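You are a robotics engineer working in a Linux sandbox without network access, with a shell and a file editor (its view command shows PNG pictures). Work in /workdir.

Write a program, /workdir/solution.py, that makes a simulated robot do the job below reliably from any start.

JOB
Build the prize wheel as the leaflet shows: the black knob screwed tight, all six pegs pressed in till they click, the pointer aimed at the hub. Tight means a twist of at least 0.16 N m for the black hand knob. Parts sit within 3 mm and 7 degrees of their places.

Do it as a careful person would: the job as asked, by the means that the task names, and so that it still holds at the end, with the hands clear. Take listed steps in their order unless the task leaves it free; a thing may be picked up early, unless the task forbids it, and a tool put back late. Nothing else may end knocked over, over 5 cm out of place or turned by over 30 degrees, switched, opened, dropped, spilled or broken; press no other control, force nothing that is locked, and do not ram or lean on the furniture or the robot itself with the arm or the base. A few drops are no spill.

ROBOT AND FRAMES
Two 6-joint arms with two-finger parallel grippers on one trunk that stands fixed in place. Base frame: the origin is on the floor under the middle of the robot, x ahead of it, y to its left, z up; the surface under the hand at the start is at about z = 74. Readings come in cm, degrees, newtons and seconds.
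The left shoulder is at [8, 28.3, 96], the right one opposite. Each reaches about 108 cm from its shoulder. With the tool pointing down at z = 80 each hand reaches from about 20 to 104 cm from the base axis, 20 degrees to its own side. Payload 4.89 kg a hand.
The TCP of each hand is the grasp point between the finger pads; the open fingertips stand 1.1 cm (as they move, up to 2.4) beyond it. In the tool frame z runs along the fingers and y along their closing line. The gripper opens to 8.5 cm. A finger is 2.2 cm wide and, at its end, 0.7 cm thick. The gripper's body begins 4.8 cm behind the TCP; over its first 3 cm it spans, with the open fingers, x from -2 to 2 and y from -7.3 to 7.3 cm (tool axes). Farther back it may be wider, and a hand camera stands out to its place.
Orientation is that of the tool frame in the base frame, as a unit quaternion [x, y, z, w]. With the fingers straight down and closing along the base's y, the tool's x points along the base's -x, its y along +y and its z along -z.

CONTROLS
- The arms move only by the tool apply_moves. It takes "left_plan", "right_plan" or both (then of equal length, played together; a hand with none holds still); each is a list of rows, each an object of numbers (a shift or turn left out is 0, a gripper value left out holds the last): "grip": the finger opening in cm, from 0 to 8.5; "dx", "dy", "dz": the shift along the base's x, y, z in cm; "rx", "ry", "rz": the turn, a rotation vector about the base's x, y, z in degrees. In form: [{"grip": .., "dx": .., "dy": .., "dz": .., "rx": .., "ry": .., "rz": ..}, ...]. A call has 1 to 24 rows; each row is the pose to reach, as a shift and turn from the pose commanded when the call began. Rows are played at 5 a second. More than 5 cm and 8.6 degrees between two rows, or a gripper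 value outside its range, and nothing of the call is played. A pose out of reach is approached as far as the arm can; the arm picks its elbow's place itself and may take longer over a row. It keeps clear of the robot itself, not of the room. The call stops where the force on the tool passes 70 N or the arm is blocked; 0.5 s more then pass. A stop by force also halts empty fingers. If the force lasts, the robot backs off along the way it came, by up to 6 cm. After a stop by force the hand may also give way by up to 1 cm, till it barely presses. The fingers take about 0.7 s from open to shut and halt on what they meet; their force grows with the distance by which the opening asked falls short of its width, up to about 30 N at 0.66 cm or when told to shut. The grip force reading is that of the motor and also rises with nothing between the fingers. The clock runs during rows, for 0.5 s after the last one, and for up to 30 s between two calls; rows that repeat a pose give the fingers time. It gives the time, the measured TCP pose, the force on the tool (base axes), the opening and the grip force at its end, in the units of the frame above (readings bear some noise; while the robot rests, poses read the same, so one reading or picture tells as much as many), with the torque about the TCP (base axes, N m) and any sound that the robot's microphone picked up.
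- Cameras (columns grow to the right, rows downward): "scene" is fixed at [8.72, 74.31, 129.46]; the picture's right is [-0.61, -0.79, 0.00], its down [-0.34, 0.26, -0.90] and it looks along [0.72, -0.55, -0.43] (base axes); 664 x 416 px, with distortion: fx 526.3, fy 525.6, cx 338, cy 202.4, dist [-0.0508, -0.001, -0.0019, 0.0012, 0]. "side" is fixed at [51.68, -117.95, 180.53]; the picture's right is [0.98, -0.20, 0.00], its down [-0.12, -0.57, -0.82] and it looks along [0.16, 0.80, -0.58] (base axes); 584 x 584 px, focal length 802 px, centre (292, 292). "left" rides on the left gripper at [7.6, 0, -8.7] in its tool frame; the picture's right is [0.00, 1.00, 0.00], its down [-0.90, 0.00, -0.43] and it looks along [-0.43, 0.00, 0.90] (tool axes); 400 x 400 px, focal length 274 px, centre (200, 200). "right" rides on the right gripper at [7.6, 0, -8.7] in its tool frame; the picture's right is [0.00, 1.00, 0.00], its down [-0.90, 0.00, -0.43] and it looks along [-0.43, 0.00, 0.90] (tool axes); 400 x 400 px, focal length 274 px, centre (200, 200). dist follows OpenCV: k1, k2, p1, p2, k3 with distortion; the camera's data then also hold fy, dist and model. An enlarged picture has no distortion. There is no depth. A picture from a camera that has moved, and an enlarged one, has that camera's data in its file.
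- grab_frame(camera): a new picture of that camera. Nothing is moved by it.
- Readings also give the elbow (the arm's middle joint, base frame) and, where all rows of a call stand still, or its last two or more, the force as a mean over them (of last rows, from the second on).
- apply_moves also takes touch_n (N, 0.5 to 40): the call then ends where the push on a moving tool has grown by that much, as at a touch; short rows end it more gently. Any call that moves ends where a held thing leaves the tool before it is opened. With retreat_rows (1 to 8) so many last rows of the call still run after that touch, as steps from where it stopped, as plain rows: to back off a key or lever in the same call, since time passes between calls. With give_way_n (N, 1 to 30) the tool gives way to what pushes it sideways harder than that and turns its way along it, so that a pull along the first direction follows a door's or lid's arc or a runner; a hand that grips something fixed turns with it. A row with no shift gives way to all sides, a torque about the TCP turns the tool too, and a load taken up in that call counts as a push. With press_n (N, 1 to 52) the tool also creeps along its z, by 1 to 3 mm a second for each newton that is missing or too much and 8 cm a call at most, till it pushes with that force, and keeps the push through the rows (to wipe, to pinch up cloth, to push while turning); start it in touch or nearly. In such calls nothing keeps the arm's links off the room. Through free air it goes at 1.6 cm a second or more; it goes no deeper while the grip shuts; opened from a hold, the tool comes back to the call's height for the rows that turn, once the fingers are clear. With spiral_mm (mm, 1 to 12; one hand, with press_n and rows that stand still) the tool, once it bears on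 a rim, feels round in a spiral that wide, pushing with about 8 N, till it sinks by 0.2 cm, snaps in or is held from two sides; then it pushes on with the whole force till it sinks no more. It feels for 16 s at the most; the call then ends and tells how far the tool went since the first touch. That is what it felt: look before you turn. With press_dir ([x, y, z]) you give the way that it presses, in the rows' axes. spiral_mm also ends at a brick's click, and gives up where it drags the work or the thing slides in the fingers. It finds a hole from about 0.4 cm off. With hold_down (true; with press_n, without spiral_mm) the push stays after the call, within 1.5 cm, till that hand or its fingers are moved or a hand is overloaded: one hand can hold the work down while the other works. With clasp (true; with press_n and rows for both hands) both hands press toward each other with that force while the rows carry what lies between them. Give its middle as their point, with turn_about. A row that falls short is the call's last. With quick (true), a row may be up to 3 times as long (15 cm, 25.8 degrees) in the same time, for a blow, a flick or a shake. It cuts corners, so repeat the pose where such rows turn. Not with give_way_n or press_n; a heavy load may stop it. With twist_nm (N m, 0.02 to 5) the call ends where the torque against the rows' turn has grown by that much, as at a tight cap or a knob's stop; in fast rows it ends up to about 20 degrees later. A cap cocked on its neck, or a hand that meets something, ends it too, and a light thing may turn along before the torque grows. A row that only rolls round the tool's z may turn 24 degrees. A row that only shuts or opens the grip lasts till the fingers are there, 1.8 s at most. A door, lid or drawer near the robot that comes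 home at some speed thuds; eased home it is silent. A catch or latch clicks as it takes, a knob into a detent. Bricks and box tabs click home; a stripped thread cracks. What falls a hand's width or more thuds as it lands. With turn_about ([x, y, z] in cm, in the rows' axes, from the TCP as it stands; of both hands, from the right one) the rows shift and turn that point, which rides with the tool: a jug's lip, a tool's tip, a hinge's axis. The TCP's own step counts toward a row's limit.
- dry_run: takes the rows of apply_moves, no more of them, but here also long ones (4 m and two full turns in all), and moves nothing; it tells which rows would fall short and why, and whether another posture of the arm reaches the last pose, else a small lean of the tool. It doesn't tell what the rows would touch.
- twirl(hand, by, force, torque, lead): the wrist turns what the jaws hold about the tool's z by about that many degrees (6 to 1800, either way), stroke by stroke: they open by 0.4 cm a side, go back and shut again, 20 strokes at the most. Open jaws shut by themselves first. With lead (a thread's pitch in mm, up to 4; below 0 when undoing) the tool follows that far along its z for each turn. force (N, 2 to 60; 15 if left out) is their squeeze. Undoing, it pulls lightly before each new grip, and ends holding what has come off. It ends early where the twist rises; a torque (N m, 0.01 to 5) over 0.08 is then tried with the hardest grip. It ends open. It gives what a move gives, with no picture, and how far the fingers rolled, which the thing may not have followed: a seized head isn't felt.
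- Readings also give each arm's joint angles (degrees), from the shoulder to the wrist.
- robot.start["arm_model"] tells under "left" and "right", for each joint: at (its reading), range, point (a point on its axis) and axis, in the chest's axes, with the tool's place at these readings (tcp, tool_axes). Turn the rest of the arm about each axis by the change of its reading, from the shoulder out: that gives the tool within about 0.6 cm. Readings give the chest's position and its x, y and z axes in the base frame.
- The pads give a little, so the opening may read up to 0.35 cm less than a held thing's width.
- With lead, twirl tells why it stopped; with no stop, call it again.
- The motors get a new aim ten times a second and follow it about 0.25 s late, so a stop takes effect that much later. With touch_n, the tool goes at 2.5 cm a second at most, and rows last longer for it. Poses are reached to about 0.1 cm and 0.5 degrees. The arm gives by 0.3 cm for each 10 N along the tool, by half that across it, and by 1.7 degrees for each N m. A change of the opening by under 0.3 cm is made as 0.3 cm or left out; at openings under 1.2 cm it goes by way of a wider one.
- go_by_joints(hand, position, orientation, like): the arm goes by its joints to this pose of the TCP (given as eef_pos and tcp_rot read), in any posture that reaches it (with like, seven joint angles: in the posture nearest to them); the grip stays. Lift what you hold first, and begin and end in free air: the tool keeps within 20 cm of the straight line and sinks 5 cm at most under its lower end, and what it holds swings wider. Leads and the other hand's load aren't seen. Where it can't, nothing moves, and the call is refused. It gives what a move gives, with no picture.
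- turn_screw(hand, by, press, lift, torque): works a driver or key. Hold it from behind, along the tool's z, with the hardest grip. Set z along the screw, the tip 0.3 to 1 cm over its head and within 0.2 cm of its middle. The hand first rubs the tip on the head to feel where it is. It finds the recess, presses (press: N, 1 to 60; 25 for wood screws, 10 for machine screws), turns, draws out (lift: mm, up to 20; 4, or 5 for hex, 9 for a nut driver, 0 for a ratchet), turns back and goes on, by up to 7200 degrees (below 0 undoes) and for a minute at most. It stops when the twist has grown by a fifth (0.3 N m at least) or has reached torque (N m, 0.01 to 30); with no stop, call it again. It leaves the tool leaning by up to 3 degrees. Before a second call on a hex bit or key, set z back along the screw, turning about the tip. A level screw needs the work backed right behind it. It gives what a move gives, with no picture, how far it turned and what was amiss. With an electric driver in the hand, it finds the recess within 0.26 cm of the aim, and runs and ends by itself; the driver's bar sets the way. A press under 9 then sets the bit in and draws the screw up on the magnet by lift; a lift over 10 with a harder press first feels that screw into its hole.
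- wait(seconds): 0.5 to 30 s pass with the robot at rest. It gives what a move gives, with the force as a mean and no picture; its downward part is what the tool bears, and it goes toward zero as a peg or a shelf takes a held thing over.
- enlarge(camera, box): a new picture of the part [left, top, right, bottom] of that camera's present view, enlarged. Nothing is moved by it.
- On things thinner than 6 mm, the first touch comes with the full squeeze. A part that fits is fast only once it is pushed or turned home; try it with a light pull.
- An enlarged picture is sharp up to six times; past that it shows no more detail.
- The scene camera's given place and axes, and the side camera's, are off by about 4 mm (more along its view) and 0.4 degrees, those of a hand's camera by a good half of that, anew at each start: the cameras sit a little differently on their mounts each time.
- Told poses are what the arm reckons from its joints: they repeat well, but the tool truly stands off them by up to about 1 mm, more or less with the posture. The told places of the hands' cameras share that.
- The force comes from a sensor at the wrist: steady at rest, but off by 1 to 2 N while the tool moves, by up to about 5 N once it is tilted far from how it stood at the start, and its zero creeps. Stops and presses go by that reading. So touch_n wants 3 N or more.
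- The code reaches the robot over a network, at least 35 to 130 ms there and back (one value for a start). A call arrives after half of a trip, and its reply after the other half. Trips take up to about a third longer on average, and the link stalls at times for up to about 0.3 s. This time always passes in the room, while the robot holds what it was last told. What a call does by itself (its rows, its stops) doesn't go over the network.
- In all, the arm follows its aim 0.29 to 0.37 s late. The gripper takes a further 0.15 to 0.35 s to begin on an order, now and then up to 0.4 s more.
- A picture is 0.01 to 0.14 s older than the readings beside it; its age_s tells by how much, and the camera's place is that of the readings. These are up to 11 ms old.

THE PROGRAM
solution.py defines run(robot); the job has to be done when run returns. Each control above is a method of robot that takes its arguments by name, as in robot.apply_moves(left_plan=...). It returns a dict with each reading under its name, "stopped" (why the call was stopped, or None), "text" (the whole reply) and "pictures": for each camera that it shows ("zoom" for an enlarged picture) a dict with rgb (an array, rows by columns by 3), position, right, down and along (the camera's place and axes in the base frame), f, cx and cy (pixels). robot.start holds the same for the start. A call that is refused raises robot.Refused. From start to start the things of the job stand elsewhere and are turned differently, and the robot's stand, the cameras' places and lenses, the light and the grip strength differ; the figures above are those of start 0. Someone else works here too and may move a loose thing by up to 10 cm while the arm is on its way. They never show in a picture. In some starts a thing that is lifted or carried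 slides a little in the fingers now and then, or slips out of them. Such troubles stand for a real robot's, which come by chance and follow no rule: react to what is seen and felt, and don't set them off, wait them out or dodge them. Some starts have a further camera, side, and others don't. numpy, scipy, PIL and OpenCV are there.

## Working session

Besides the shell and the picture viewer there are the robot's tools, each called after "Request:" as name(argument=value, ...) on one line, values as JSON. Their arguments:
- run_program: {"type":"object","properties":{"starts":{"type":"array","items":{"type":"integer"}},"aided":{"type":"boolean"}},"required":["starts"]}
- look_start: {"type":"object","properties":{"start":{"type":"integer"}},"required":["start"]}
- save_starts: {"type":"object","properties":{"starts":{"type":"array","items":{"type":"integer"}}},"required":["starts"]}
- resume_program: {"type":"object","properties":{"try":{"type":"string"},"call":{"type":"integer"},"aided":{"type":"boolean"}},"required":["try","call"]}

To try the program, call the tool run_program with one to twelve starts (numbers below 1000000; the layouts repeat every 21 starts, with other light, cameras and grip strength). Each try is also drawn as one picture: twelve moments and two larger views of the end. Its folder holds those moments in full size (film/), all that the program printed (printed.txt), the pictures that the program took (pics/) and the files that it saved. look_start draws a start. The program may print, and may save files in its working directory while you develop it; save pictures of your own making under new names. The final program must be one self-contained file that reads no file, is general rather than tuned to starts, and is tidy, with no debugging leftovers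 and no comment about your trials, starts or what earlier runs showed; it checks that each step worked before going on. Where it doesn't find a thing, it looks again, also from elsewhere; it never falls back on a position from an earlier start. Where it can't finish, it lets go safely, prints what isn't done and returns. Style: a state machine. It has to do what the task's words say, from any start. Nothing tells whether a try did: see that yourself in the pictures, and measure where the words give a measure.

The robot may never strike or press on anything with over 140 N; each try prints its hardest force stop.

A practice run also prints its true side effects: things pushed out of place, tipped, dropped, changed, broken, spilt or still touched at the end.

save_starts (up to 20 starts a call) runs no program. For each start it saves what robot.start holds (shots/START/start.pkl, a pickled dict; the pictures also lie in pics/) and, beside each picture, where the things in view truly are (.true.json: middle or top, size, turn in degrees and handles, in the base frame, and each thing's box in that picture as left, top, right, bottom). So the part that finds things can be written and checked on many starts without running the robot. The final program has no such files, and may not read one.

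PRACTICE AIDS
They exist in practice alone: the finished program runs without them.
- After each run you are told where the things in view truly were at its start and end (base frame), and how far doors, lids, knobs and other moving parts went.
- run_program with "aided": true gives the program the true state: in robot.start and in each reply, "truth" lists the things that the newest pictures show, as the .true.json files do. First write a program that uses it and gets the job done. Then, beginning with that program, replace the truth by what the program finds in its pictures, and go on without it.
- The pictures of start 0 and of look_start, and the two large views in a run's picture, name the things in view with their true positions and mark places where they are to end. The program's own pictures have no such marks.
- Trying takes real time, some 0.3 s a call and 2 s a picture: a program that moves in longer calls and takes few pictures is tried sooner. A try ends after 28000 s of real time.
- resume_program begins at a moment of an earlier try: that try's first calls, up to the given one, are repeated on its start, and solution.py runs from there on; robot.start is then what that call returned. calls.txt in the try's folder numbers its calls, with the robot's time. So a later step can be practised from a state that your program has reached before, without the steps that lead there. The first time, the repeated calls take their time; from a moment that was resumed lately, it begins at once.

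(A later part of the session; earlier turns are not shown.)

```bash
cd /workdir && ls && wc -l src/*.py && cat build.sh && cat src/1_*.py src/2_*.py
```

```text
build.sh
dev
pics
runs
shots
solution.py
src
start0
  116 src/1_geometry.py
  176 src/2_kit.py
  328 src/3_vision.py
  218 src/4_arm.py
  130 src/5_plan.py
  123 src/6_bench.py
  381 src/7_job.py
 1472 total
#!/bin/bash
# build.sh [final]
cd /workdir; cat src/[1-9]_*.py > solution.py
[ "$1" = final ] || cat dev/footer.py >> solution.py
python3 -c "import ast;ast.parse(open('/workdir/solution.py').read())" && wc -l solution.py
"""Builds the prize wheel: disc, wheel, washer, knob, six pegs, post and pointer, in the leaflet's order.

Parts are found with the hand cameras by fitting their outlines, carried by whichever hand
reaches both ends, and set in by touch. Lengths are in cm, angles in degrees, poses are 4 x 4
matrices in the base frame, but with heights counted from the table. A part's origin is the
middle of the face that it sits on.
"""
import enum
import functools
import itertools
import math
from dataclasses import dataclass

import cv2
import numpy as np
from numpy.linalg import inv, norm
from scipy import ndimage, signal
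from scipy.optimize import least_squares
from scipy.spatial.transform import Rotation


# ---------------------------------------------------------------------------- geometry

def frame(xyz=(0, 0, 0), yaw=0.0, pitch=0.0):
    """The pose at xyz that is turned about z by yaw, then about its own y by pitch."""
    cy, sy = math.cos(math.radians(yaw)), math.sin(math.radians(yaw))
    cp, sp = math.cos(math.radians(pitch)), math.sin(math.radians(pitch))
    return np.array([[cy * cp, -sy, cy * sp, xyz[0]],
                     [sy * cp, cy, sy * sp, xyz[1]],
                     [-sp, 0.0, cp, xyz[2]],
                     [0.0, 0.0, 0.0, 1.0]])


def posed(xyz, axes):
    pose = frame(xyz)
    pose[:3, :3] = axes
    return pose


def nudge(xyz, rotvec):
    return posed(xyz, Rotation.from_rotvec(rotvec, degrees=True).as_matrix())


def raised(pose, dz):
    return frame((0, 0, dz)) @ pose


def tool_at(xyz, yaw=0.0, lean=0.0):
    """A tool pose with a level closing line; the fingers lean from straight down toward the heading yaw."""
    return frame(xyz, yaw, 180.0 - lean)


def apply(pose, points):
    return np.asarray(points, float) @ pose[:3, :3].T + pose[:3, 3]


def wrap(angle, period=360.0):
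    return (angle + period / 2) % period - period / 2


def heading(vector):
    return math.degrees(math.atan2(vector[1], vector[0]))


def direction(angle):
    return np.array([math.cos(math.radians(angle)), math.sin(math.radians(angle)), 0.0])


def yaw_of(pose):
    return wrap(heading(pose[:3, 1]) - 90)


def lean_of(tool):
    return math.degrees(math.atan2(tool[:3, 2] @ direction(yaw_of(tool)), -tool[2, 2]))


def tilt_of(pose):
    return math.degrees(math.acos(np.clip(pose[2, 2], -1, 1)))


def turned(pose, angle, point):
    """The pose turned about the upright through a point."""
    return frame(point, angle) @ frame(-np.asarray(point)) @ pose


def apart(a, b):
    """The level distance between two poses."""
    return norm(a[:2, 3] - b[:2, 3])


def ramp(value, low, high):
    return np.clip((value - low) / (high - low), 0, 1)


def lathe(*profile, at=(0, 0), sides=48):
    """The corners of a convex turned body, given as (radius, height) pairs."""
    a = np.arange(sides) * 2 * np.pi / sides
    return np.vstack([np.c_[at[0] + r * np.cos(a), at[1] + r * np.sin(a), np.full(sides, z)] for r, z in profile])


def prism(corners, *heights):
    return np.array([(x, y, z) for z in heights for x, y in corners], float)


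def block(*profile, at=(0, 0)):
    """The corners of a convex square body, given as (side, height) pairs."""
    return np.array([(at[0] + i * side / 2, at[1] + j * side / 2, z)
                     for side, z in profile for i in (-1, 1) for j in (-1, 1)], float)


def star(*heights):
    """The knob's six-lobed head as convex pieces; a hollow lies toward x."""
    rim = [direction(a)[:2] * (1.657 - 0.131 * math.cos(math.radians(6 * a))) for a in np.arange(0, 367.5, 7.5)]
    return [prism([-0.2 * rim[i + 1], *rim[i:i + 3]], *heights) for i in range(0, 48, 2)]


# ---------------------------------------------------------------------------- the kit

def tint(view, red, blue, red_spread, blue_spread):
    """How well each pixel matches a hue, from 0 to 1. Hues are log ratios against the table's green."""
    return np.exp(-0.5 * (((view.red - red) / red_spread) ** 2 + ((view.blue - blue) / blue_spread) ** 2))


def cloth(view):
    return tint(view, 0.0, 0.0, 0.10, 0.14)


def off_cloth(view):
    return 1 - cloth(view)


def white(view):
    return tint(view, 0.21, 0.12, 0.09, 0.11) * ramp(view.light, -0.9, -0.4)


def bright(view):
    return white(view) * ramp(view.light, -0.2, 0.2)


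def black(view):
    return tint(view, 0.22, 0.17, 0.11, 0.11)


def dull_black(view):
    return ramp(view.red + view.blue, 0.1, 0.3) * ramp(-np.abs(view.red - view.blue), -0.3, -0.15) * ramp(-view.light, -0.1, 0.2)


def dark(view):
    return ramp(np.median(view.light) - view.light, 0.35, 1.1)


def walnut(view):
    return ramp(view.red, 0.15, 0.4) * ramp(-view.red, -0.95, -0.75) * ramp(view.blue, -0.55, -0.35) * ramp(-view.blue, -0.2, -0.05)


def birch(view):
    return tint(view, 0.35, -0.05, 0.07, 0.09)


def beech(view):
    return tint(view, 0.62, -0.47, 0.13, 0.2)


def brass(view):
    return ramp(-view.blue, 0.25, 0.7) * ramp(view.red, 0.05, 0.25) * ramp(-view.red, -1.1, -0.85)


def scarlet(view):
    return ramp(view.red, 0.6, 1.1) * ramp(-np.abs(view.blue), -0.6, -0.35)


def painted(view):
    """The wheel's face with its white rim, against the table, the base or its own dark side."""
    return np.maximum(bright(view), ramp(np.hypot(view.red - 0.3, view.blue), 0.45, 0.7) * ramp(view.light, -0.5, -0.1))


SECTOR_HUES = ((0.64, 0.91), (-0.42, 0.70), (-0.54, -0.49), (0.35, -1.10), (0.76, -0.82), (1.37, 0.03))

PEG_TRAY, PARTS_TRAY = 1.55, 2.05
BASE_TOP, AXLE_TOP, SOCKET = 2.0, 7.2, 11.2
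WHEEL_SEAT, WHEEL_FACE, HUB_TOP, KNOB_SEAT, POST_SHOULDER = 2.8, 3.8, 5.6, 6.2, 4.6
LEVELS = (0.0, PEG_TRAY, PARTS_TRAY, WHEEL_FACE)        # what a loose part can rest on
HOLE_RING = 7.4
THREAD_PITCH = 0.125


@dataclass(frozen=True, eq=False)
class Kind:
    name: str
    solid: list             # convex pieces of the whole body
    marks: list             # (pieces, colour): the outlines by which it is located
    blob: object = None     # the colour by which it is first noticed
    side_marks: list = None     # its outlines when it lies on its side, if it can topple
    width: float = 0.0      # between the pads
    waist: tuple = (0, 0, 0)    # the point that the pads close on
    tips: float = 0.0       # height of the fingertips over its origin when held
    grips: tuple = ()       # headings in its own frame at which the pads lie flat; none for a round one
    period: float = 0.0     # the least turn that brings it onto itself; 0 for a round one
    max_lean: int = 0
    tray: float = 0.0       # height of its tray
    stroke: float = 0.0     # the way from first touch to its seat

    def points(self):
        return np.vstack(self.solid)

    @property
    def radius(self):
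        return norm(self.points[:, :2], axis=1).max()

    @property
    def top(self):
        return self.points[:, 2].max()

    @property
    def bottom(self):
        return self.points[:, 2].min()

    def lying(self, pose):
        return self.side_marks is not None and tilt_of(pose) > 45

    def marks_in(self, pose):
        return self.side_marks if self.lying(pose) else self.marks

    def lowest(self, pose):
        return apply(pose, self.points)[:, 2].min()

    def resting(self, pose, level):
        """The pose moved up or down till the part rests on a level."""
        return raised(pose, level - self.lowest(pose))


def _base():
    rounds = np.linspace((9.98, 0.0), (2.72, 10.99), 6)
    slab = [lathe((r, 0), (r, BASE_TOP), at=(x, 0), sides=96) for r, x in rounds]
    return Kind('base', slab + [lathe((0.6, BASE_TOP), (0.6, AXLE_TOP))], [([np.vstack([slab[0], slab[-1]])], off_cloth)])


def _disc():
    body = [lathe((2.6, 0), (2.6, 0.8))]
    return Kind('disc', body, [(body, white)], white, width=5.2, waist=(0, 0, 0.5), tips=0.12, max_lean=10, stroke=AXLE_TOP - BASE_TOP)


def _wheel():
    hub = [lathe((1.667, 1.0), (1.667, 2.7), (1.567, 2.8))]
    holes = [lathe((0.3, 1.0), at=HOLE_RING * direction(a), sides=16) for a in range(0, 360, 60)]
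    marks = [([lathe((8.81, 1.0), sides=96)], painted), (holes, dark), (hub, beech)]
    return Kind('wheel', [lathe((8.8, 0), (8.8, 1.0), sides=96)] + hub, marks, width=3.31, waist=(0, 0, 2.0), tips=1.2, period=360,
                max_lean=15, stroke=AXLE_TOP - WHEEL_SEAT)


def _washer():
    body = [lathe((1.4, 0), (1.4, 0.5))]
    return Kind('washer', body, [(body, brass)], brass, width=2.8, waist=(0, 0, 0.35), tips=0.03, max_lean=6, tray=PARTS_TRAY,
                stroke=AXLE_TOP - HUB_TOP)


def _knob():
    body = star(1.2, 2.38) + [lathe((1.0, 0), (1.0, 1.2)), lathe((1.5, 2.38), (0.8, 2.6))]
    return Kind('knob', body, [(star(2.38), black)], dull_black, [(body, dull_black)], width=3.42, waist=(0, 0, 1.8), tips=1.0,
                grips=tuple(range(0, 360, 60)), period=60, stroke=AXLE_TOP - KNOB_SEAT)


def _peg():
    body = [lathe((0.655, 0), (0.655, 1.81), (0.57, 2.05), (0.37, 2.2), sides=32)]
    pin = [lathe((0.3, 0), (0.3, -0.75), (0.18, -0.9), sides=16)]
    return Kind('peg', body + pin, [(body, white)], white, [(body, white), (pin, beech)], width=1.3, waist=(0, 0, 1.15), tips=0.4,
                max_lean=30, tray=PEG_TRAY, stroke=0.9)


def _post():
    body = [block((2.0, 0), (2.0, 2.52)), block((1.1, 2.52), (1.1, 3.6), (0.72, 3.8))]
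    tenon = [block((1.4, 0), (1.4, -1.22), (1.1, -1.4))]
    return Kind('post', body + tenon, [(body, beech)], beech, [(body + tenon, beech)], width=2.0, waist=(0, 0, 1.9), tips=1.2,
                grips=(0, 90, 180, 270), period=90, max_lean=30, tray=PARTS_TRAY, stroke=1.4)


def _pointer():
    """The tip lies toward -x."""
    head = [(-2.92, 0), (-1.11, 1.4), (-1.11, -1.4)]
    halves = [[(-1.4, 1.1 * s), (2.2, 1.1 * s), (1.71, 0), (-1.4, -1.1 * s)] for s in (1, -1)]
    body = [prism(corners, 0, 1.0) for corners in [head] + halves]
    return Kind('pointer', body, [(body, scarlet)], scarlet, width=2.2, waist=(0.45, 0, 0.55), tips=0.1, grips=(0, 180), period=360,
                max_lean=10, tray=PARTS_TRAY, stroke=1.2)


BASE, DISC, WHEEL, WASHER, KNOB = _base(), _disc(), _wheel(), _washer(), _knob()
PEG, POST, POINTER = _peg(), _post(), _pointer()
PEG_HOLE = [([lathe((0.307, 0), sides=24)], dark)]
POST_HOLE = [([block((1.425, 0))], dark)]
```

```bash
cd /workdir && cat src/3_*.py
```

```text
# ---------------------------------------------------------------------------- seeing

def table_colour(rgb):
    """The table's mean colour in a picture, or None if too little of it shows."""
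    soft = cv2.blur(rgb.astype(np.float32), (5, 5))
    r, g, b = soft.transpose(2, 0, 1)
    green = (g > 1.08 * r) & (g < 1.5 * r) & (g > 1.02 * b) & (g < 1.45 * b) & (g > 30)
    return np.median(soft[green], axis=0) if green.mean() > 0.08 else None


class View:
    """A hand camera's picture, split into hue and lightness, with the poses of camera and tool."""

    def __init__(self, picture, colour, tool, mount):
        self.tool, self.eye = tool, tool @ mount
        self.focal, self.centre = picture['f'], np.array([picture['cx'], picture['cy']])
        soft = (cv2.GaussianBlur(picture['rgb'].astype(np.float32), (0, 0), 1.0) + 4) / (np.float32(colour) + 4)
        self.channels = cv2.split(soft)
        self.red = np.log(soft[..., 0] / soft[..., 1])
        self.blue = np.log(soft[..., 2] / soft[..., 1])
        self.light = np.log(soft.max(axis=2))
        self.hidden = np.zeros(self.light.shape, np.uint8)
        self.maps = {}

    def map(self, colour):
        if colour not in self.maps:
            self.maps[colour] = np.float32(colour(self))
        return self.maps[colour]

    def pixels(self, in_camera):
        return in_camera[..., :2] / np.maximum(in_camera[..., 2:], 0.5) * self.focal + self.centre

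    def project(self, points):
        return self.pixels(apply(inv(self.eye), points))

    def onto(self, pixel, z):
        """The point at height z that a pixel shows."""
        ray = self.eye[:3, :3] @ np.r_[(pixel - self.centre) / self.focal, 1.0]
        return self.eye[:3, 3] + ray * (z - self.eye[2, 3]) / min(ray[2], -1e-3)

    def scale(self, point):
        """Pixels for each cm at a point."""
        return self.focal / max(apply(inv(self.eye), point)[2], 1.0)

    def cover(self, pieces, pose):
        """The pixels that a body covers."""
        mask = np.zeros_like(self.hidden)
        for piece in pieces:
            hull = cv2.convexHull(np.float32(self.project(apply(pose, piece))))
            cv2.fillConvexPoly(mask, np.int32(np.round((hull - 0.5) * 16)), 1, shift=4)
        return mask

    def hide(self, pieces, pose):
        self.hidden |= cv2.dilate(self.cover(pieces, pose), np.ones((7, 7), np.uint8))

    def shows(self, points):
        px = self.project(points)
        return ((px > 2) & (px < np.array(self.light.shape[::-1]) - 2)).all(axis=-1) & (sample(self.hidden, px) < 0.1)

    def at(self, colour, points):
        return sample(self.map(colour), self.project(points))

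    def floor_plan(self, z, cell=0.4, span=36.0):
        """A grid of points at height z round what the camera looks at; x runs down the rows."""
        middle = self.onto(np.array(self.light.shape[::-1]) / 2, z)
        steps = np.arange(-span, span, cell)
        x, y = np.meshgrid(middle[0] + steps, middle[1] + steps, indexing='ij')
        return np.stack([x, y, np.full_like(x, z)], axis=-1)


def sample(image, px):
    px = np.asarray(px, np.float32)
    if px.size == 0:
        return np.zeros(px.shape[:-1])
    grid = px.reshape(len(px) if px.ndim > 1 else 1, -1, 2) - 0.5
    values = cv2.remap(np.float32(image), grid, None, cv2.INTER_LINEAR, borderMode=cv2.BORDER_REPLICATE)
    return values.reshape(px.shape[:-1])


@dataclass
class Trace:
    """Points of a body's outline and where a picture shows the edge at each of them."""
    view: View
    points: np.ndarray
    edges: np.ndarray
    normals: np.ndarray
    weights: np.ndarray

    def gaps(self, in_camera):
        return ((self.view.pixels(apply(in_camera, self.points)) - self.edges) * self.normals).sum(axis=1)


def outline(view, pieces, in_camera, spacing=4.0):
    """Points along a body's visible silhouette, with their pixels and outward normals."""
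    points, normals = [], []
    for piece in pieces:
        px = view.pixels(apply(in_camera, piece))
        start = cv2.convexHull(np.float32(px), returnPoints=False).ravel()
        end = np.roll(start, -1)
        side = px[end] - px[start]
        length = norm(side, axis=1) + 1e-9
        way = np.r_[0, np.cumsum(length)]
        count = int(np.clip(way[-1] / spacing, 12, 300))
        along = (np.arange(count) + 0.5) * way[-1] / count
        i = np.searchsorted(way, along) - 1
        share = ((along - way[i]) / length[i])[:, None]
        points.append(piece[start[i]] * (1 - share) + piece[end[i]] * share)
        normals.append(np.c_[side[i, 1], -side[i, 0]] / length[i, None])
    points, normals = np.vstack(points), np.vstack(normals)
    px = view.pixels(apply(in_camera, points))
    pose = view.eye @ in_camera
    keep = view.shows(apply(pose, points)) & (sample(view.cover(pieces, pose), px + 2 * normals) < 0.3)
    return points[keep], px[keep], normals[keep]


def falls(image, px, normals, reach):
    """How much an image drops outward, at each whole pixel up to reach across an outline."""
    profile = sample(image, px[:, None] + np.arange(-reach - 3, reach + 4.0)[:, None] * normals[:, None])
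    return sum(k * profile[:, i:i + 2 * reach + 1] for i, k in enumerate((0.25, 0.4, 0.35, 0, -0.35, -0.4, -0.25)))


def trace(view, pieces, colour, in_camera, reach):
    """Seeks, up to reach pixels across the outline, where the colour ends; with no colour, any edge."""
    points, px, normals = outline(view, pieces, in_camera)
    if colour:
        fall = falls(view.map(colour), px, normals, reach)
    else:
        fall = 1.5 * norm([falls(c, px, normals, reach) for c in view.channels], axis=0) / np.exp(sample(view.light, px))[:, None]
    rows = np.arange(len(px))
    best = np.argmax(fall * (1 - 0.3 * np.linspace(-1, 1, 2 * reach + 1) ** 2), axis=1)
    peak = np.clip(best, 1, 2 * reach - 1)
    before, at, after = fall[rows, peak - 1], fall[rows, peak], fall[rows, peak + 1]
    offset = peak - reach + np.clip(0.5 * (before - after) / np.minimum(before - 2 * at + after, -1e-6), -1, 1)
    return Trace(view, points, px + offset[:, None] * normals, normals, ramp(fall[rows, best], 0.08, 0.35))


def solve(traces, place, values, spread, softness=1.0):
    """The values that lay the outlines on their edges; place(values, view) is the body's pose in a camera."""
    def residuals(v):
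        return np.concatenate([t.gaps(place(v, t.view)) * t.weights for t in traces] + [v / spread])
    return least_squares(residuals, values, loss='cauchy', f_scale=softness, x_scale=np.minimum(spread, 1), max_nfev=15).x


def fit(marks, views, place, spread, reach=12, values=None):
    """Fits outlines by colour from coarse to fine, then by contrast, which is sharper.

    Returns the values and the share of the outline that lies where its colour ends.
    """
    def traces(px, by_colour=True):
        return [trace(v, pieces, by_colour and colour, place(values, v), px) for v in views for pieces, colour in marks]
    spread = np.array(spread, float)
    values = np.zeros(len(spread)) if values is None else values
    for px in (reach, max(reach * 2 // 3, 5), max(reach // 3, 5)):
        values = solve(traces(px), place, values, spread, max(2.0, px / 4))
    for px in (4, 2):
        values = solve(traces(px, by_colour=False), place, values, spread)
    hits = np.concatenate([(np.abs(t.gaps(place(values, t.view))) < 3.5) * t.weights for t in traces(5)])
    return values, hits.sum() / max(len(hits), 20)


def refine(marks, views, pose, slack=0.3, rise=0.0, tilt=0.0, turn=30.0):
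    """Corrects a pose that is off by up to slack; it may also rise, tilt and turn by about as much as given."""
    def moved(v):
        return frame(pose[:3, 3]) @ nudge(v[:3], v[3:]) @ posed((0, 0, 0), pose[:3, :3])
    reach = int(np.clip(slack * max(v.scale(pose[:3, 3]) for v in views), 4, 45))
    spread = np.maximum([5, 5, rise, tilt, tilt, turn], 1e-4)
    values, quality = fit(marks, views, lambda v, view: inv(view.eye) @ moved(v), spread, reach)
    return moved(values), quality


def triangulate(kind, views, pose):
    """A part's whole pose from two views, given a pose that is right as far as the first one tells."""
    marks = kind.marks_in(pose)
    pieces, colour = marks[0]
    ray = apply(pose, np.vstack(pieces)).mean(axis=0) - views[0].eye[:3, 3]
    evidence = (views[1].map(kind.blob or colour) - 0.4) * (1 - views[1].hidden)
    poses = [frame(ray / ray[2] * dz) @ pose for dz in np.arange(-2.4, 4.1, 0.2)]
    pose = max(poses, key=lambda p: (evidence * views[1].cover(pieces, p)).sum() / views[1].scale(p[:3, 3]) ** 2)
    for slack in (0.08 * kind.radius + 0.3, 0.2):
        pose, quality = refine(marks, views, pose, slack, rise=1.0, tilt=2.0, turn=30 * bool(kind.period or kind.lying(pose)))
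    return pose, quality


def settle(kind, pose):
    """A measured pose set exactly upright or on its side, and on a known level, where it nearly is."""
    tilt = tilt_of(pose)
    if abs(wrap(tilt, 90)) < 7:
        yaw, pitch = (heading(pose[:3, 2]), 90) if tilt > 45 else (yaw_of(pose), 0)
        pose = frame(apply(pose, kind.waist), yaw, pitch) @ frame(-np.array(kind.waist))
    error = min((level - z for level in LEVELS for z in (pose[2, 3], kind.lowest(pose))), key=abs)
    return raised(pose, error) if abs(error) < 0.25 else pose


def fit_mount(kind, views, pose):
    """The camera's pose on its hand and a resting part's pose that agree with all views, and how well they do."""
    pieces = kind.marks[0][0]
    mount = inv(views[0].tool) @ views[0].eye
    spread = np.array([5, 5, 5, 0.5, 0.5, 1.0, 1, 1, 1])

    def place(v, view):
        return inv(view.tool @ mount @ nudge(v[3:6], v[6:])) @ frame(v[:3]) @ pose
    pairs = []
    for view in views:
        expected = centroid(view.cover(pieces, pose))
        patches = [centroid(mask) for mask in blobs(view, kind.blob) if mask.sum() > 0.3 * view.cover(pieces, pose).sum()]
        shift = min(patches, key=lambda c: norm(c - expected), default=expected) - expected
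        pairs.append((view, view.project(pose[:3, 3]) + shift))
    values = least_squares(lambda v: np.concatenate([(view.pixels(place(v, view)[:3, 3]) - px) / 4 for view, px in pairs] + [v / spread]),
                           np.zeros(9), loss='soft_l1').x
    values, quality = fit(kind.marks, views, place, spread, 18, values)
    return mount @ nudge(values[3:6], values[6:]), frame(values[:3]) @ pose, quality


def blobs(view, colour):
    """The solid patches of a colour, as masks; lines and letters are too thin to count."""
    mask = np.uint8(ndimage.binary_fill_holes((view.map(colour) > 0.45) & (view.hidden == 0)))
    thin = 2 * max(int(0.25 * view.scale(view.onto(np.array(mask.shape) / 2, 0))), 1) + 1
    labels, count = ndimage.label(cv2.morphologyEx(mask, cv2.MORPH_OPEN, cv2.getStructuringElement(cv2.MORPH_ELLIPSE, (thin, thin))))
    sizes = np.bincount(labels.ravel())
    return [np.uint8(labels == i) for i in range(1, count + 1) if sizes[i] >= 20]


def centroid(mask):
    m = cv2.moments(mask, binaryImage=True)
    return np.array([m['m10'], m['m01']]) / max(m['m00'], 1) + 0.5


def share_round(view, mask, colour):
    """How much of what lies round a patch has a colour."""
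    gap = int(2 + 0.08 * math.sqrt(mask.sum()))
    distance = cv2.distanceTransform(1 - mask, cv2.DIST_L2, 3)
    ring = (distance > gap) & (distance < 2.5 * gap) & (view.hidden == 0)
    return (view.map(colour)[ring] > 0.3).sum() / max(ring.sum(), 1)


def overlay(view, mask, pieces, pose):
    """Slides a body at its height onto a patch. Returns its pose and how well the two cover each other."""
    z = apply(pose, np.vstack(pieces))[:, 2].mean()
    target = view.onto(centroid(mask), z)
    pose = frame((*(target - pose[:3, 3])[:2], 0)) @ pose
    pose = frame(target - view.onto(centroid(view.cover(pieces, pose)), z)) @ pose
    cover = view.cover(pieces, pose) & (1 - view.hidden)
    return pose, (cover & mask).sum() / max((cover | mask).sum(), 1)


def match_patch(kind, view, mask, pose):
    """Slides and turns a small part at its height till it best explains a patch. Returns its pose and how well it does."""
    pieces = kind.marks_in(pose)[0][0]
    period = 360 if kind.lying(pose) else kind.period
    pose, score = overlay(view, mask, pieces, pose)
    if score > 0.3 and period:
        pose, score = max((overlay(view, mask, pieces, frame(yaw=a) @ pose) for a in range(0, period, 10)), key=lambda o: o[1])
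    return pose, score * view.shows(apply(pose, np.vstack(pieces))).mean()


def sector_maps(view):
    return [tint(view, red, blue, 0.22, 0.28) for red, blue in SECTOR_HUES]


def spot_wheel(view, z):
    """The wheel with its underside at height z, by the order of its colours round the hub."""
    grid = view.floor_plan(z + 1.0)
    px, seen = view.project(grid), view.shows(grid)
    phases = sum(sample(hue, px) * np.exp(-1j * math.radians(30 + 60 * k)) for k, hue in enumerate(sector_maps(view)))
    steps = np.arange(-21, 22) * 0.4
    offsets = steps[:, None] + 1j * steps[None, :]
    kernel = np.exp(1j * np.angle(offsets)) * (np.abs(offsets) > 2.5) * (np.abs(offsets) < 8.3)
    match = signal.fftconvolve(phases * seen, kernel[::-1, ::-1], mode='same') / np.abs(kernel).sum()
    best = np.unravel_index(np.abs(match).argmax(), match.shape)
    if abs(match[best]) < 0.28:
        return []
    return [(frame((*grid[best][:2], z), math.degrees(np.angle(match[best]))), abs(match[best]))]


def turn_to_sectors(view, wheel):
    """The wheel's pose turned to where its sectors have their colours; as it was if too little of it shows."""
    angles = np.arange(0, 360, 0.5)
    rings = wheel[:3, 3] + np.array([[r * direction(a) + (0, 0, 1) for r in np.arange(3.5, 8.4, 0.5)] for a in angles])
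    seen = view.shows(rings)
    if seen.mean() < 0.3:
        return wheel
    shares = [(sample(hue, view.project(rings)) * seen).sum(axis=1) for hue in sector_maps(view)]
    match = sum(np.roll(share, -120 * k - i) for k, share in enumerate(shares) for i in range(120))
    return frame(wheel[:3, 3], angles[ndimage.gaussian_filter1d(match, 3, mode='wrap').argmax()] - 0.25)


def spot_axle(view):
    """The bare base's axle, as the middle of a round of walnut with the table about it."""
    grid = view.floor_plan(BASE_TOP)
    wood, green = (np.float32(view.at(colour, grid) * view.shows(grid)) for colour in (walnut, cloth))
    steps = np.arange(-30, 31) * 0.4
    radii = np.hypot(steps[:, None], steps[None, :])
    inside, border = (np.float32(mask) / mask.sum() for mask in (radii < 9.8, (radii > 10.2) & (radii < 12)))
    match = cv2.filter2D(wood - green, -1, inside) * np.sqrt(np.maximum(cv2.filter2D(green, -1, border), 0))
    best = np.unravel_index(match.argmax(), match.shape)
    return [(frame((*grid[best][:2], 0)), match[best])] if match[best] > 0.35 else []


def turn_to_nose(view, axle):
    """The base's pose about an axle, turned to where the most walnut stands out."""
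    nose = np.array([(x, y, BASE_TOP) for x in np.arange(10.3, 13.4, 0.3) for y in np.linspace(-1, 1, 9) * (14.2 - x) * 0.85])
    poses = [frame((*axle[:2, 3], 0), yaw) for yaw in range(0, 360, 4)]
    points = np.array([apply(pose, nose) for pose in poses])
    wood = view.at(walnut, points) * (1 - view.at(birch, points)) - view.at(cloth, points)
    return poses[(wood * view.shows(points)).mean(axis=1).argmax()]


def tray_edges(view):
    """The trays' edges in a view, as rows of (x, y, radius, top)."""
    grid = view.floor_plan(PARTS_TRAY, cell=0.3, span=15.0)
    tray = ndimage.binary_opening((view.at(birch, grid) > 0.4) & view.shows(grid), np.ones((3, 3)))
    edge = grid[tray & ~ndimage.binary_erosion(tray)]
    return np.c_[edge[:, :2], np.full(len(edge), 0.25), edge[:, 2]]


def free_spots(view, radius):
    """Places with bare table that far all round, the roomiest and nearest first."""
    grid = view.floor_plan(0.0)
    free = (view.at(cloth, grid) > 0.2) & view.shows(grid)
    room = 0.4 * ndimage.distance_transform_edt(np.pad(ndimage.binary_closing(free), 1))[1:-1, 1:-1]
    points, room = grid[room > radius][:, :2], room[room > radius]
    spots = []
    for point in points[np.argsort(0.2 * (points[:, 0] + np.abs(points[:, 1])) - np.minimum(room, radius + 2))]:
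        if all(norm(point - spot) > 5 for spot in spots):
            spots.append(point)
    return spots
```

```bash
cd /workdir && cat src/4_*.py src/5_*.py
```

```text
# ---------------------------------------------------------------------------- the arms

WIDE = 8.5
MOUNT = posed((7.57, 0, -8.65), np.array([[0, 1, 0], [-0.9026, 0, -0.4305], [-0.4305, 0, 0.9026]]).T)
ARM_LENGTH, WRIST_OFFSET, WRIST_LINK, WRIST_TO_TCP = 81.7, 13.4, 10.0, 24.2
TABLE = 74.0                # a first guess; each arm measures the table's height for itself
CRUISE = 10.4               # the lowest point of hand and load travels this far over the table
DOWN = [0.0, 0.0, -1.0]


class Setback(Exception):
    """A step went wrong, and the job has to look again before it goes on."""


def tip_length(opening):
    """How far the fingertips stand beyond the TCP."""
    return float(np.interp(opening, (0, 1.3, 2.5, 4.0, 5.5, 7.0, 8.5), (2.36, 2.39, 2.35, 2.2, 1.96, 1.58, 1.06)))


def box(*layers):
    """The corners of a body in the tool frame, from layers of (least x, most x, least y, most y, z)."""
    return np.array([(x, y, z) for x0, x1, y0, y1, z in layers for x in (x0, x1) for y in (y0, y1)], float)


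def hand_pieces(opening):
    """The fingers, their links and the palm, as convex pieces in the tool frame."""
    tip, half = tip_length(opening), opening / 2
    finger = [box((-0.85, 0.85, half, half + 0.7, tip), (-1.1, 1.1, half, half + 0.7, tip - 0.4),
                  (-1.1, 1.1, half, half + 0.7, tip - 3.8)),
              box((-0.8, 0.8, half + 0.7, half + 1.0, tip - 0.65), (-0.8, 0.8, half + 0.7, half + 1.45, tip - 1.1),
                  (-1.3, 1.3, half + 0.5, half + 1.45, tip - 3.6)),
              box((-1.6, 1.6, half + 0.1, half + 2.6, tip - 3.6), (-2, 2, 0.7 + 0.3 * half, 6.4 + 0.22 * half, -6.5))]
    return finger + [piece * (1, -1, 1) for piece in finger] + [box((-2, 2, -3, 3, -4.8), (-2, 2, -3, 3, -6.5))]


@functools.lru_cache(None)
def hand_points(opening):
    """Points along all edges of the hand, with its camera and what stands out behind, in the tool frame."""
    rear = [box((6.3, 9.8, -1.5, 1.5, -8.0), (6.3, 9.8, -1.5, 1.5, -11.2)),
            box((-5.3, 6.3, -1.5, 1.5, -8.0), (-5.3, 6.3, -3.8, 3.8, -11.7))]
    pairs = np.array([pair for piece in hand_pieces(opening) + rear for pair in itertools.combinations(piece, 2)])
    share = np.linspace(0, 1, 7)[:, None, None]
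    points = (pairs[:, 0] * (1 - share) + pairs[:, 1] * share).reshape(-1, 3)
    return points[np.unique(np.round(points / 0.45), axis=0, return_index=True)[1]]


class Arm:
    """One arm with its gripper and camera. The closing line is always kept level."""

    def __init__(self, robot, name):
        self.robot, self.name, self.reading = robot, name, robot.start
        self.side = 1 if name == 'left' else -1
        self.shoulder = np.array([6.0, 42.0 * self.side, 96.0 - TABLE])
        self.colour = table_colour(robot.start['pictures'][name]['rgb'])
        self.mount, self.table, self.calibrated = MOUNT, TABLE, False
        self.aim = self.pose                    # the pose last commanded
        self.snapped = False                    # whether a snap was heard since this was last cleared
        self.load, self.hold = None, None       # the kind of part in the fingers and its pose in the tool frame
        self.width = None                       # the opening with that part in them

    @property
    def pose(self):
        axes = Rotation.from_quat(self.reading[f'{self.name}_tcp_rot']).as_matrix()
        return raised(posed(self.reading[f'{self.name}_eef_pos'], axes), -self.table)

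    @property
    def opening(self):
        return self.reading[f'{self.name}_opening']

    @property
    def force(self):
        return np.array(self.reading[f'{self.name}_wrist_force'])

    @property
    def twist(self):
        """The torque against a clockwise turn."""
        return self.reading[f'{self.name}_torque'][2]

    @property
    def roll(self):
        return self.posture(self.aim)[1]

    def outward(self, point):
        """The heading of the arm's plane with the wrist over a point."""
        way = point[:2] - self.shoulder[:2]
        return heading(way) + self.side * math.degrees(math.asin(WRIST_OFFSET / max(norm(way), 20)))

    def posture(self, tool):
        """For a tool pose: how much farther the arm could stretch, the wrist's roll and the wrist's first joint."""
        wrist = tool[:3, 3] - WRIST_TO_TCP * tool[:3, 2]
        plane = self.outward(wrist)
        link = np.cross(tool[:3, 2], direction(plane + 90))
        link /= norm(link)
        joint = wrist - WRIST_LINK * link
        spare = ARM_LENGTH - math.hypot((joint - self.shoulder) @ direction(plane), joint[2] - self.shoulder[2])
        return spare, -heading((-tool[:3, 0] @ link, tool[:3, 1] @ link)), joint

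    def within_reach(self, tool):
        """The pose drawn toward the shoulder as far as it has to be."""
        while self.posture(tool)[0] < 0.6:
            tool = frame(-0.3 * direction(heading(tool[:2, 3] - self.shoulder[:2]))) @ tool
        return tool

    def lowest(self, tool):
        """The height of the lowest point of hand and load."""
        points = hand_points(0.0)
        if self.load:
            points = np.vstack([points, apply(self.hold, self.load.points)])
        return apply(tool, points)[:, 2].min()

    def aloft(self, tool):
        return self.within_reach(raised(tool, max(CRUISE - self.lowest(tool), 0)))

    def facing(self, point, distance, turn=0.0, floor=0.0):
        """A pose with a point that far ahead of the TCP and the hand above a floor; it leans out as far as needed."""
        for lean in range(0, 30, 5):
            tool = tool_at(point, self.outward(point) + turn, lean * math.cos(math.radians(turn))) @ frame((0, 0, -distance))
            tool = raised(tool, max(floor - self.lowest(tool), 0))
            if self.posture(tool)[0] > 1:
                break
        return self.within_reach(tool)

    def vantage(self, point, distance, turn=0.0):
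        return self.facing(point, distance, turn, CRUISE)

    def call(self, control, **arguments):
        """Gives an order. Returns why it was stopped, or None."""
        self.reading = getattr(self.robot, control)(**arguments)
        self.snapped |= 'snap' in str(self.reading.get('heard'))
        # The motors leave a small error standing. Only what goes beyond it tells that the aim has changed.
        pose = self.pose
        shift = np.clip(self.aim[:3, 3] - pose[:3, 3], -0.06, 0.06)
        turn = np.clip(Rotation.from_matrix(self.aim[:3, :3] @ pose[:3, :3].T).as_rotvec(degrees=True), -0.3, 0.3)
        exact = self.reading['stopped'] is None and control == 'apply_moves' and 'press_n' not in arguments
        self.aim = posed(pose[:3, 3] + shift, nudge(shift, turn)[:3, :3] @ pose[:3, :3]) if exact else pose
        if self.load and self.opening < self.width - 0.4:
            kind, self.load = self.load, None
            raise Setback(f'the {kind.name} slipped out of the fingers')
        return self.reading['stopped']

    def play(self, rows, **options):
        return self.call('apply_moves', **{f'{self.name}_plan': rows}, **options)

    def move(self, *poses, step=3.5, grip=None, **options):
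        """Goes in straight legs through the poses, step cm a row. Returns why it was stopped, or None."""
        def place(tool):
            middle = self.outward(tool[:3, 3])
            return np.r_[tool[:3, 3], middle + wrap(yaw_of(tool) - middle), lean_of(tool)]
        path = []
        for a, b in itertools.pairwise(map(place, (self.aim, *poses))):
            rows = math.ceil(max(norm((b - a)[:3]) / step, norm((b - a)[3:]) / 7.5) - 0.02)
            path += [a + (b - a) * i / rows for i in range(1, rows + 1)]
        return self.follow([tool_at(p[:3], *p[3:]) for p in path] + [poses[-1]], grip, **options)

    def follow(self, path, grip=None, **options):
        """Plays one row for each pose. Returns why it was stopped, or None."""
        for first in range(0, len(path), 20):
            now, leg = self.aim, path[first:first + 20]
            rows = [row(tool[:3, 3] - now[:3, 3], tool[:3, :3] @ now[:3, :3].T, grip) for tool in leg]
            self.aim = leg[-1]
            if self.play(rows, **options):
                break
        return self.reading['stopped']

    def go(self, *poses, **options):
        """A move through free air."""
        if self.move(*poses, **options):
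            raise Setback(f'the {self.name} arm was stopped on its way')

    def travel(self, goal, grip=None):
        """Goes up, across and down to a pose."""
        self.go(self.aloft(self.aim), self.aloft(goal), goal, step=2.5 if self.load else 4.0, grip=grip)

    def press(self, force, rows=5, **options):
        """Pushes straight down on the spot."""
        return self.play([row()] * rows, press_n=force, press_dir=DOWN, **options)

    def screw(self, axis, angle, step, lead=0.0, **options):
        """Turns clockwise about the upright through a point, step degrees a row, and sinks by lead cm a turn."""
        angles = np.linspace(0, angle, math.ceil(abs(angle) / step) + 1)[1:]
        path = [raised(turned(self.aim, -a, axis), -lead * a / 360) for a in angles]
        return self.follow(path + path[-1:] * 2, **options)

        self.play([row(grip=opening)])

    def look(self, point=None, size=None):
        """The camera's whole view, or the part that many cm wide round a point, enlarged."""
        if point is None:
            picture, = self.robot.grab_frame(camera=self.name)['pictures'].values()
        else:
            whole = self.robot.start['pictures'][self.name]
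            side = whole['rgb'].shape[0]
            x, y, depth = apply(inv(self.pose @ self.mount), point)
            half = int(np.clip(whole['f'] * size / max(depth, 1) / 2, side / 12 + 1, side / 2 - 1))
            u, v = (int(np.clip(side / 2 + whole['f'] * a / max(depth, 1), half, side - half)) for a in (x, y))
            picture = self.robot.enlarge(camera=self.name, box=[u - half, v - half, u + half, v + half])['pictures']['zoom']
        if self.colour is None:
            self.colour = table_colour(picture['rgb'])
        axes = Rotation.from_matrix(np.c_[picture['right'], picture['down'], picture['along']] @ MOUNT[:3, :3].T)
        view = View(picture, self.colour, posed(self.pose[:3, 3], axes.as_matrix()), self.mount)
        view.hide(hand_pieces(self.opening), view.tool)
        return view

    def look_past(self, point=None, size=None):
        """A view in which the part in the fingers counts as hidden too."""
        view = self.look(point, size)
        if self.load:
            view.hide(self.load.solid, view.tool @ self.hold)
        return view


def row(shift=(0, 0, 0), turn=np.eye(3), grip=None):
    values = (*shift, *Rotation.from_matrix(turn).as_rotvec(degrees=True))
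    entries = dict(zip(('dx', 'dy', 'dz', 'rx', 'ry', 'rz'), map(float, values)))
    return entries if grip is None else {**entries, 'grip': float(grip)}


# ---------------------------------------------------------------------------- choosing a hand and a grasp

JAW_GAP = 1.2               # the jaws are this much wider than a part that they are about to take
LET_GO = 0.6                # and this much wider than one that they release
LEANS = (0, 3, -3, 6, -6, 10, -10, 15, -15, 20, -20, 25, -25, 30, -30)
RIGHTING_LEANS = (55, 60, -55, -60)     # against the axis of a lying part, so that it can be stood up
PAD = np.array([(x, 0, -z) for x in np.linspace(-1.1, 1.1, 45) for z in np.arange(0, 3.8, 0.05) if abs(x) < 0.86 + 0.625 * z])


@dataclass
class Grasp:
    cost: float
    arm: Arm
    tool: np.ndarray
    width: float            # of the part, along the closing line
    snug: bool              # whether the part is held so that it can be fitted; if not, it can only be moved aside


def pillars(things):
    """Rows of (x, y, radius, top): upright cylinders round the pieces of (kind, pose) pairs."""
    rows = []
    for kind, pose in things:
        for piece in kind.solid:
            points = apply(pose, piece)
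            middle = (points.min(axis=0) + points.max(axis=0))[:2] / 2
            rows.append((*middle, norm(points[:, :2] - middle, axis=1).max(), points[:, 2].max()))
    return np.array(rows)


def pads_over(point, tips, yaw, lean, width):
    """The tool pose with the middle of the pads on a point and the fingertips at a height."""
    pad = apply(tool_at((0, 0, 0), yaw, lean), PAD + (0, 0, tip_length(width)))
    height = tips - pad[:, 2].min()
    off_level = np.abs(pad[:, 2] + height - point[2])
    level = pad[off_level < off_level.min() + 0.08]
    return tool_at((*(point[:2] - level[:, :2].mean(axis=0)), height), yaw, lean)


def snug_grasps(kind, pose):
    """(cost, tool pose, width) for the grasps that hold a part square to its axis, with a level closing line."""
    headings = kind.grips or range(0, 360, 15)
    if tilt_of(pose) > 1:
        uphill = heading(pose[2, :2])
        headings = [a for a in (uphill, uphill + 180) if not kind.grips or min(abs(wrap(a - grip)) for grip in kind.grips) < 8]
    leans = RIGHTING_LEANS if kind.lying(pose) else [lean for lean in LEANS if abs(lean) <= kind.max_lean]
    floor = kind.lowest(pose) + min(kind.tips, 0.1)
    for yaw, lean in itertools.product(headings, leans):
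        tool = pose @ pads_over(np.array(kind.waist), kind.tips, yaw, lean, kind.width)
        yield 0.0, raised(tool, max(floor - apply(tool, PAD + (0, 0, tip_length(kind.width)))[:, 2].min(), 0)), kind.width


def loose_grasps(kind, pose):
    """(cost, tool pose, width) for grasps from any side and off the middle, for a part that is hard to get at."""
    for turn in range(0, 360, 15):
        axes = frame(yaw=yaw_of(pose) + turn)
        points = apply(inv(axes) @ pose, kind.points)
        low, high = points.min(axis=0), points.max(axis=0)
        width = high[1] - low[1]
        for aside, lean in itertools.product((0, 0.4, -0.4, 0.8, -0.8), (0, 15, -15)) if width < WIDE - JAW_GAP else ():
            middle = (low + high) / 2 + (aside, 0, 0)
            tool = axes @ pads_over(middle, max(low[2] + 0.1, middle[2] - 0.8), 0, lean, width)
            yield 2 + 3 * abs(aside) + 3 * abs(math.sin(math.radians(2 * turn))) + width / 2, tool, width


def strain(arm, tool, opening, rise, obstacles):
    """How awkward a pose is, with a straight way of rise above it; infinite if it can't be taken."""
    spare, roll, joint = arm.posture(raised(tool, rise))
    if spare < 0.6 or abs(roll) > 155 or not -62 < lean_of(tool) < 37 or joint[2] - rise < 10:
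        return math.inf
    points = apply(tool, hand_points(round(opening, 1)))
    near = obstacles[(obstacles[:, 3] > points[:, 2].min()) & (norm(obstacles[:, :2] - tool[:2, 3], axis=1) < obstacles[:, 2] + 17)]
    points = points[points[:, 2] < near[:, 3].max(initial=0) + 1]
    aside = np.hypot(points[:, :1] - near[:, 0], points[:, 1:2] - near[:, 1]) - near[:, 2]
    gap = np.maximum(aside, points[:, 2:] - near[:, 3]).min(initial=9.0)
    if gap < 0.15:
        return math.inf
    return abs(lean_of(tool)) / 10 + (roll / 70) ** 2 + 3 * max(1 - gap, 0) + 0.4 * max(3 - spare, 0)


def find_grasps(arms, kind, pose, obstacles, snug=True):
    """The grasps that the arms can take, the easiest first."""
    grasps = [Grasp(cost + strain(arm, tool, width + JAW_GAP, kind.top, obstacles), arm, tool, width, snug)
              for cost, tool, width in (snug_grasps if snug else loose_grasps)(kind, pose) for arm in arms]
    return sorted((grasp for grasp in grasps if grasp.cost < math.inf), key=lambda grasp: grasp.cost)


def best_turn(arm, kind, hold, width, goal, obstacles):
    """The cost of setting a held part at a goal, and the best of the turns that leave the part looking the same."""
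    others = obstacles[norm(obstacles[:, :2] - goal[:2, 3], axis=1) > 1.2]      # not what it is threaded on
    turns = np.arange(0, 360, kind.period or 15) if tilt_of(goal) < 1 else [0]
    return min((strain(arm, goal @ frame(yaw=turn) @ inv(hold), width + LET_GO, kind.stroke + 1, others), turn) for turn in turns)


def easiest(grasps, kind, pose, goal, obstacles):
    """The cost of the easiest way to take a part to a goal in one grasp, and that grasp; None if there is none."""
    best, placing = (math.inf, None), {}
    for grasp in grasps:
        if grasp.cost >= best[0]:
            break
        hold = inv(grasp.tool) @ pose
        alike = grasp.snug and not kind.period and tilt_of(goal) < 1
        key = (grasp.arm, round(hold[0, 2], 2)) if alike else id(grasp)
        if key not in placing:
            placing[key] = best_turn(grasp.arm, kind, hold, grasp.width, goal, obstacles)[0]
        if grasp.cost + placing[key] < best[0]:
            best = grasp.cost + placing[key], grasp
    return best


def onward_cost(arms, kind, pose, seat, obstacles):
    """The cost of the next move from a pose: to the seat, or for a lying knob, to stand it up where it is."""
    goal = frame((*pose[:2, 3], 0)) if kind is KNOB and kind.lying(pose) else seat
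    return easiest(find_grasps(arms, kind, pose, obstacles), kind, pose, goal, obstacles)[0]


def plan_rest(grasps, kind, pose, spots, seat, obstacles, arms):
    """The cost, grasp and resting pose of the best way to one of some free spots, with the next move in mind."""
    upright = [grasp for grasp in grasps if grasp.snug] if kind is KNOB and kind.lying(pose) else []
    laid = kind.resting(frame(-apply(pose, kind.waist)) @ pose, 0)
    yaws = range(0, 360 if tilt_of(pose) > 1 else kind.period or 1, 30)
    best = math.inf, None, None
    for spot in spots:
        for options, rest in [(upright, frame((*spot, 0)))] + [(grasps, frame((*spot, 0), yaw) @ laid) for yaw in yaws]:
            cost, grasp = easiest(options, kind, pose, rest, obstacles)
            if cost < best[0]:
                cost += min(onward_cost(arms, kind, rest, seat, obstacles), 30) + 15 * kind.lying(rest)
                best = min(best, (cost, grasp, rest), key=lambda way: way[0])
    return best
```

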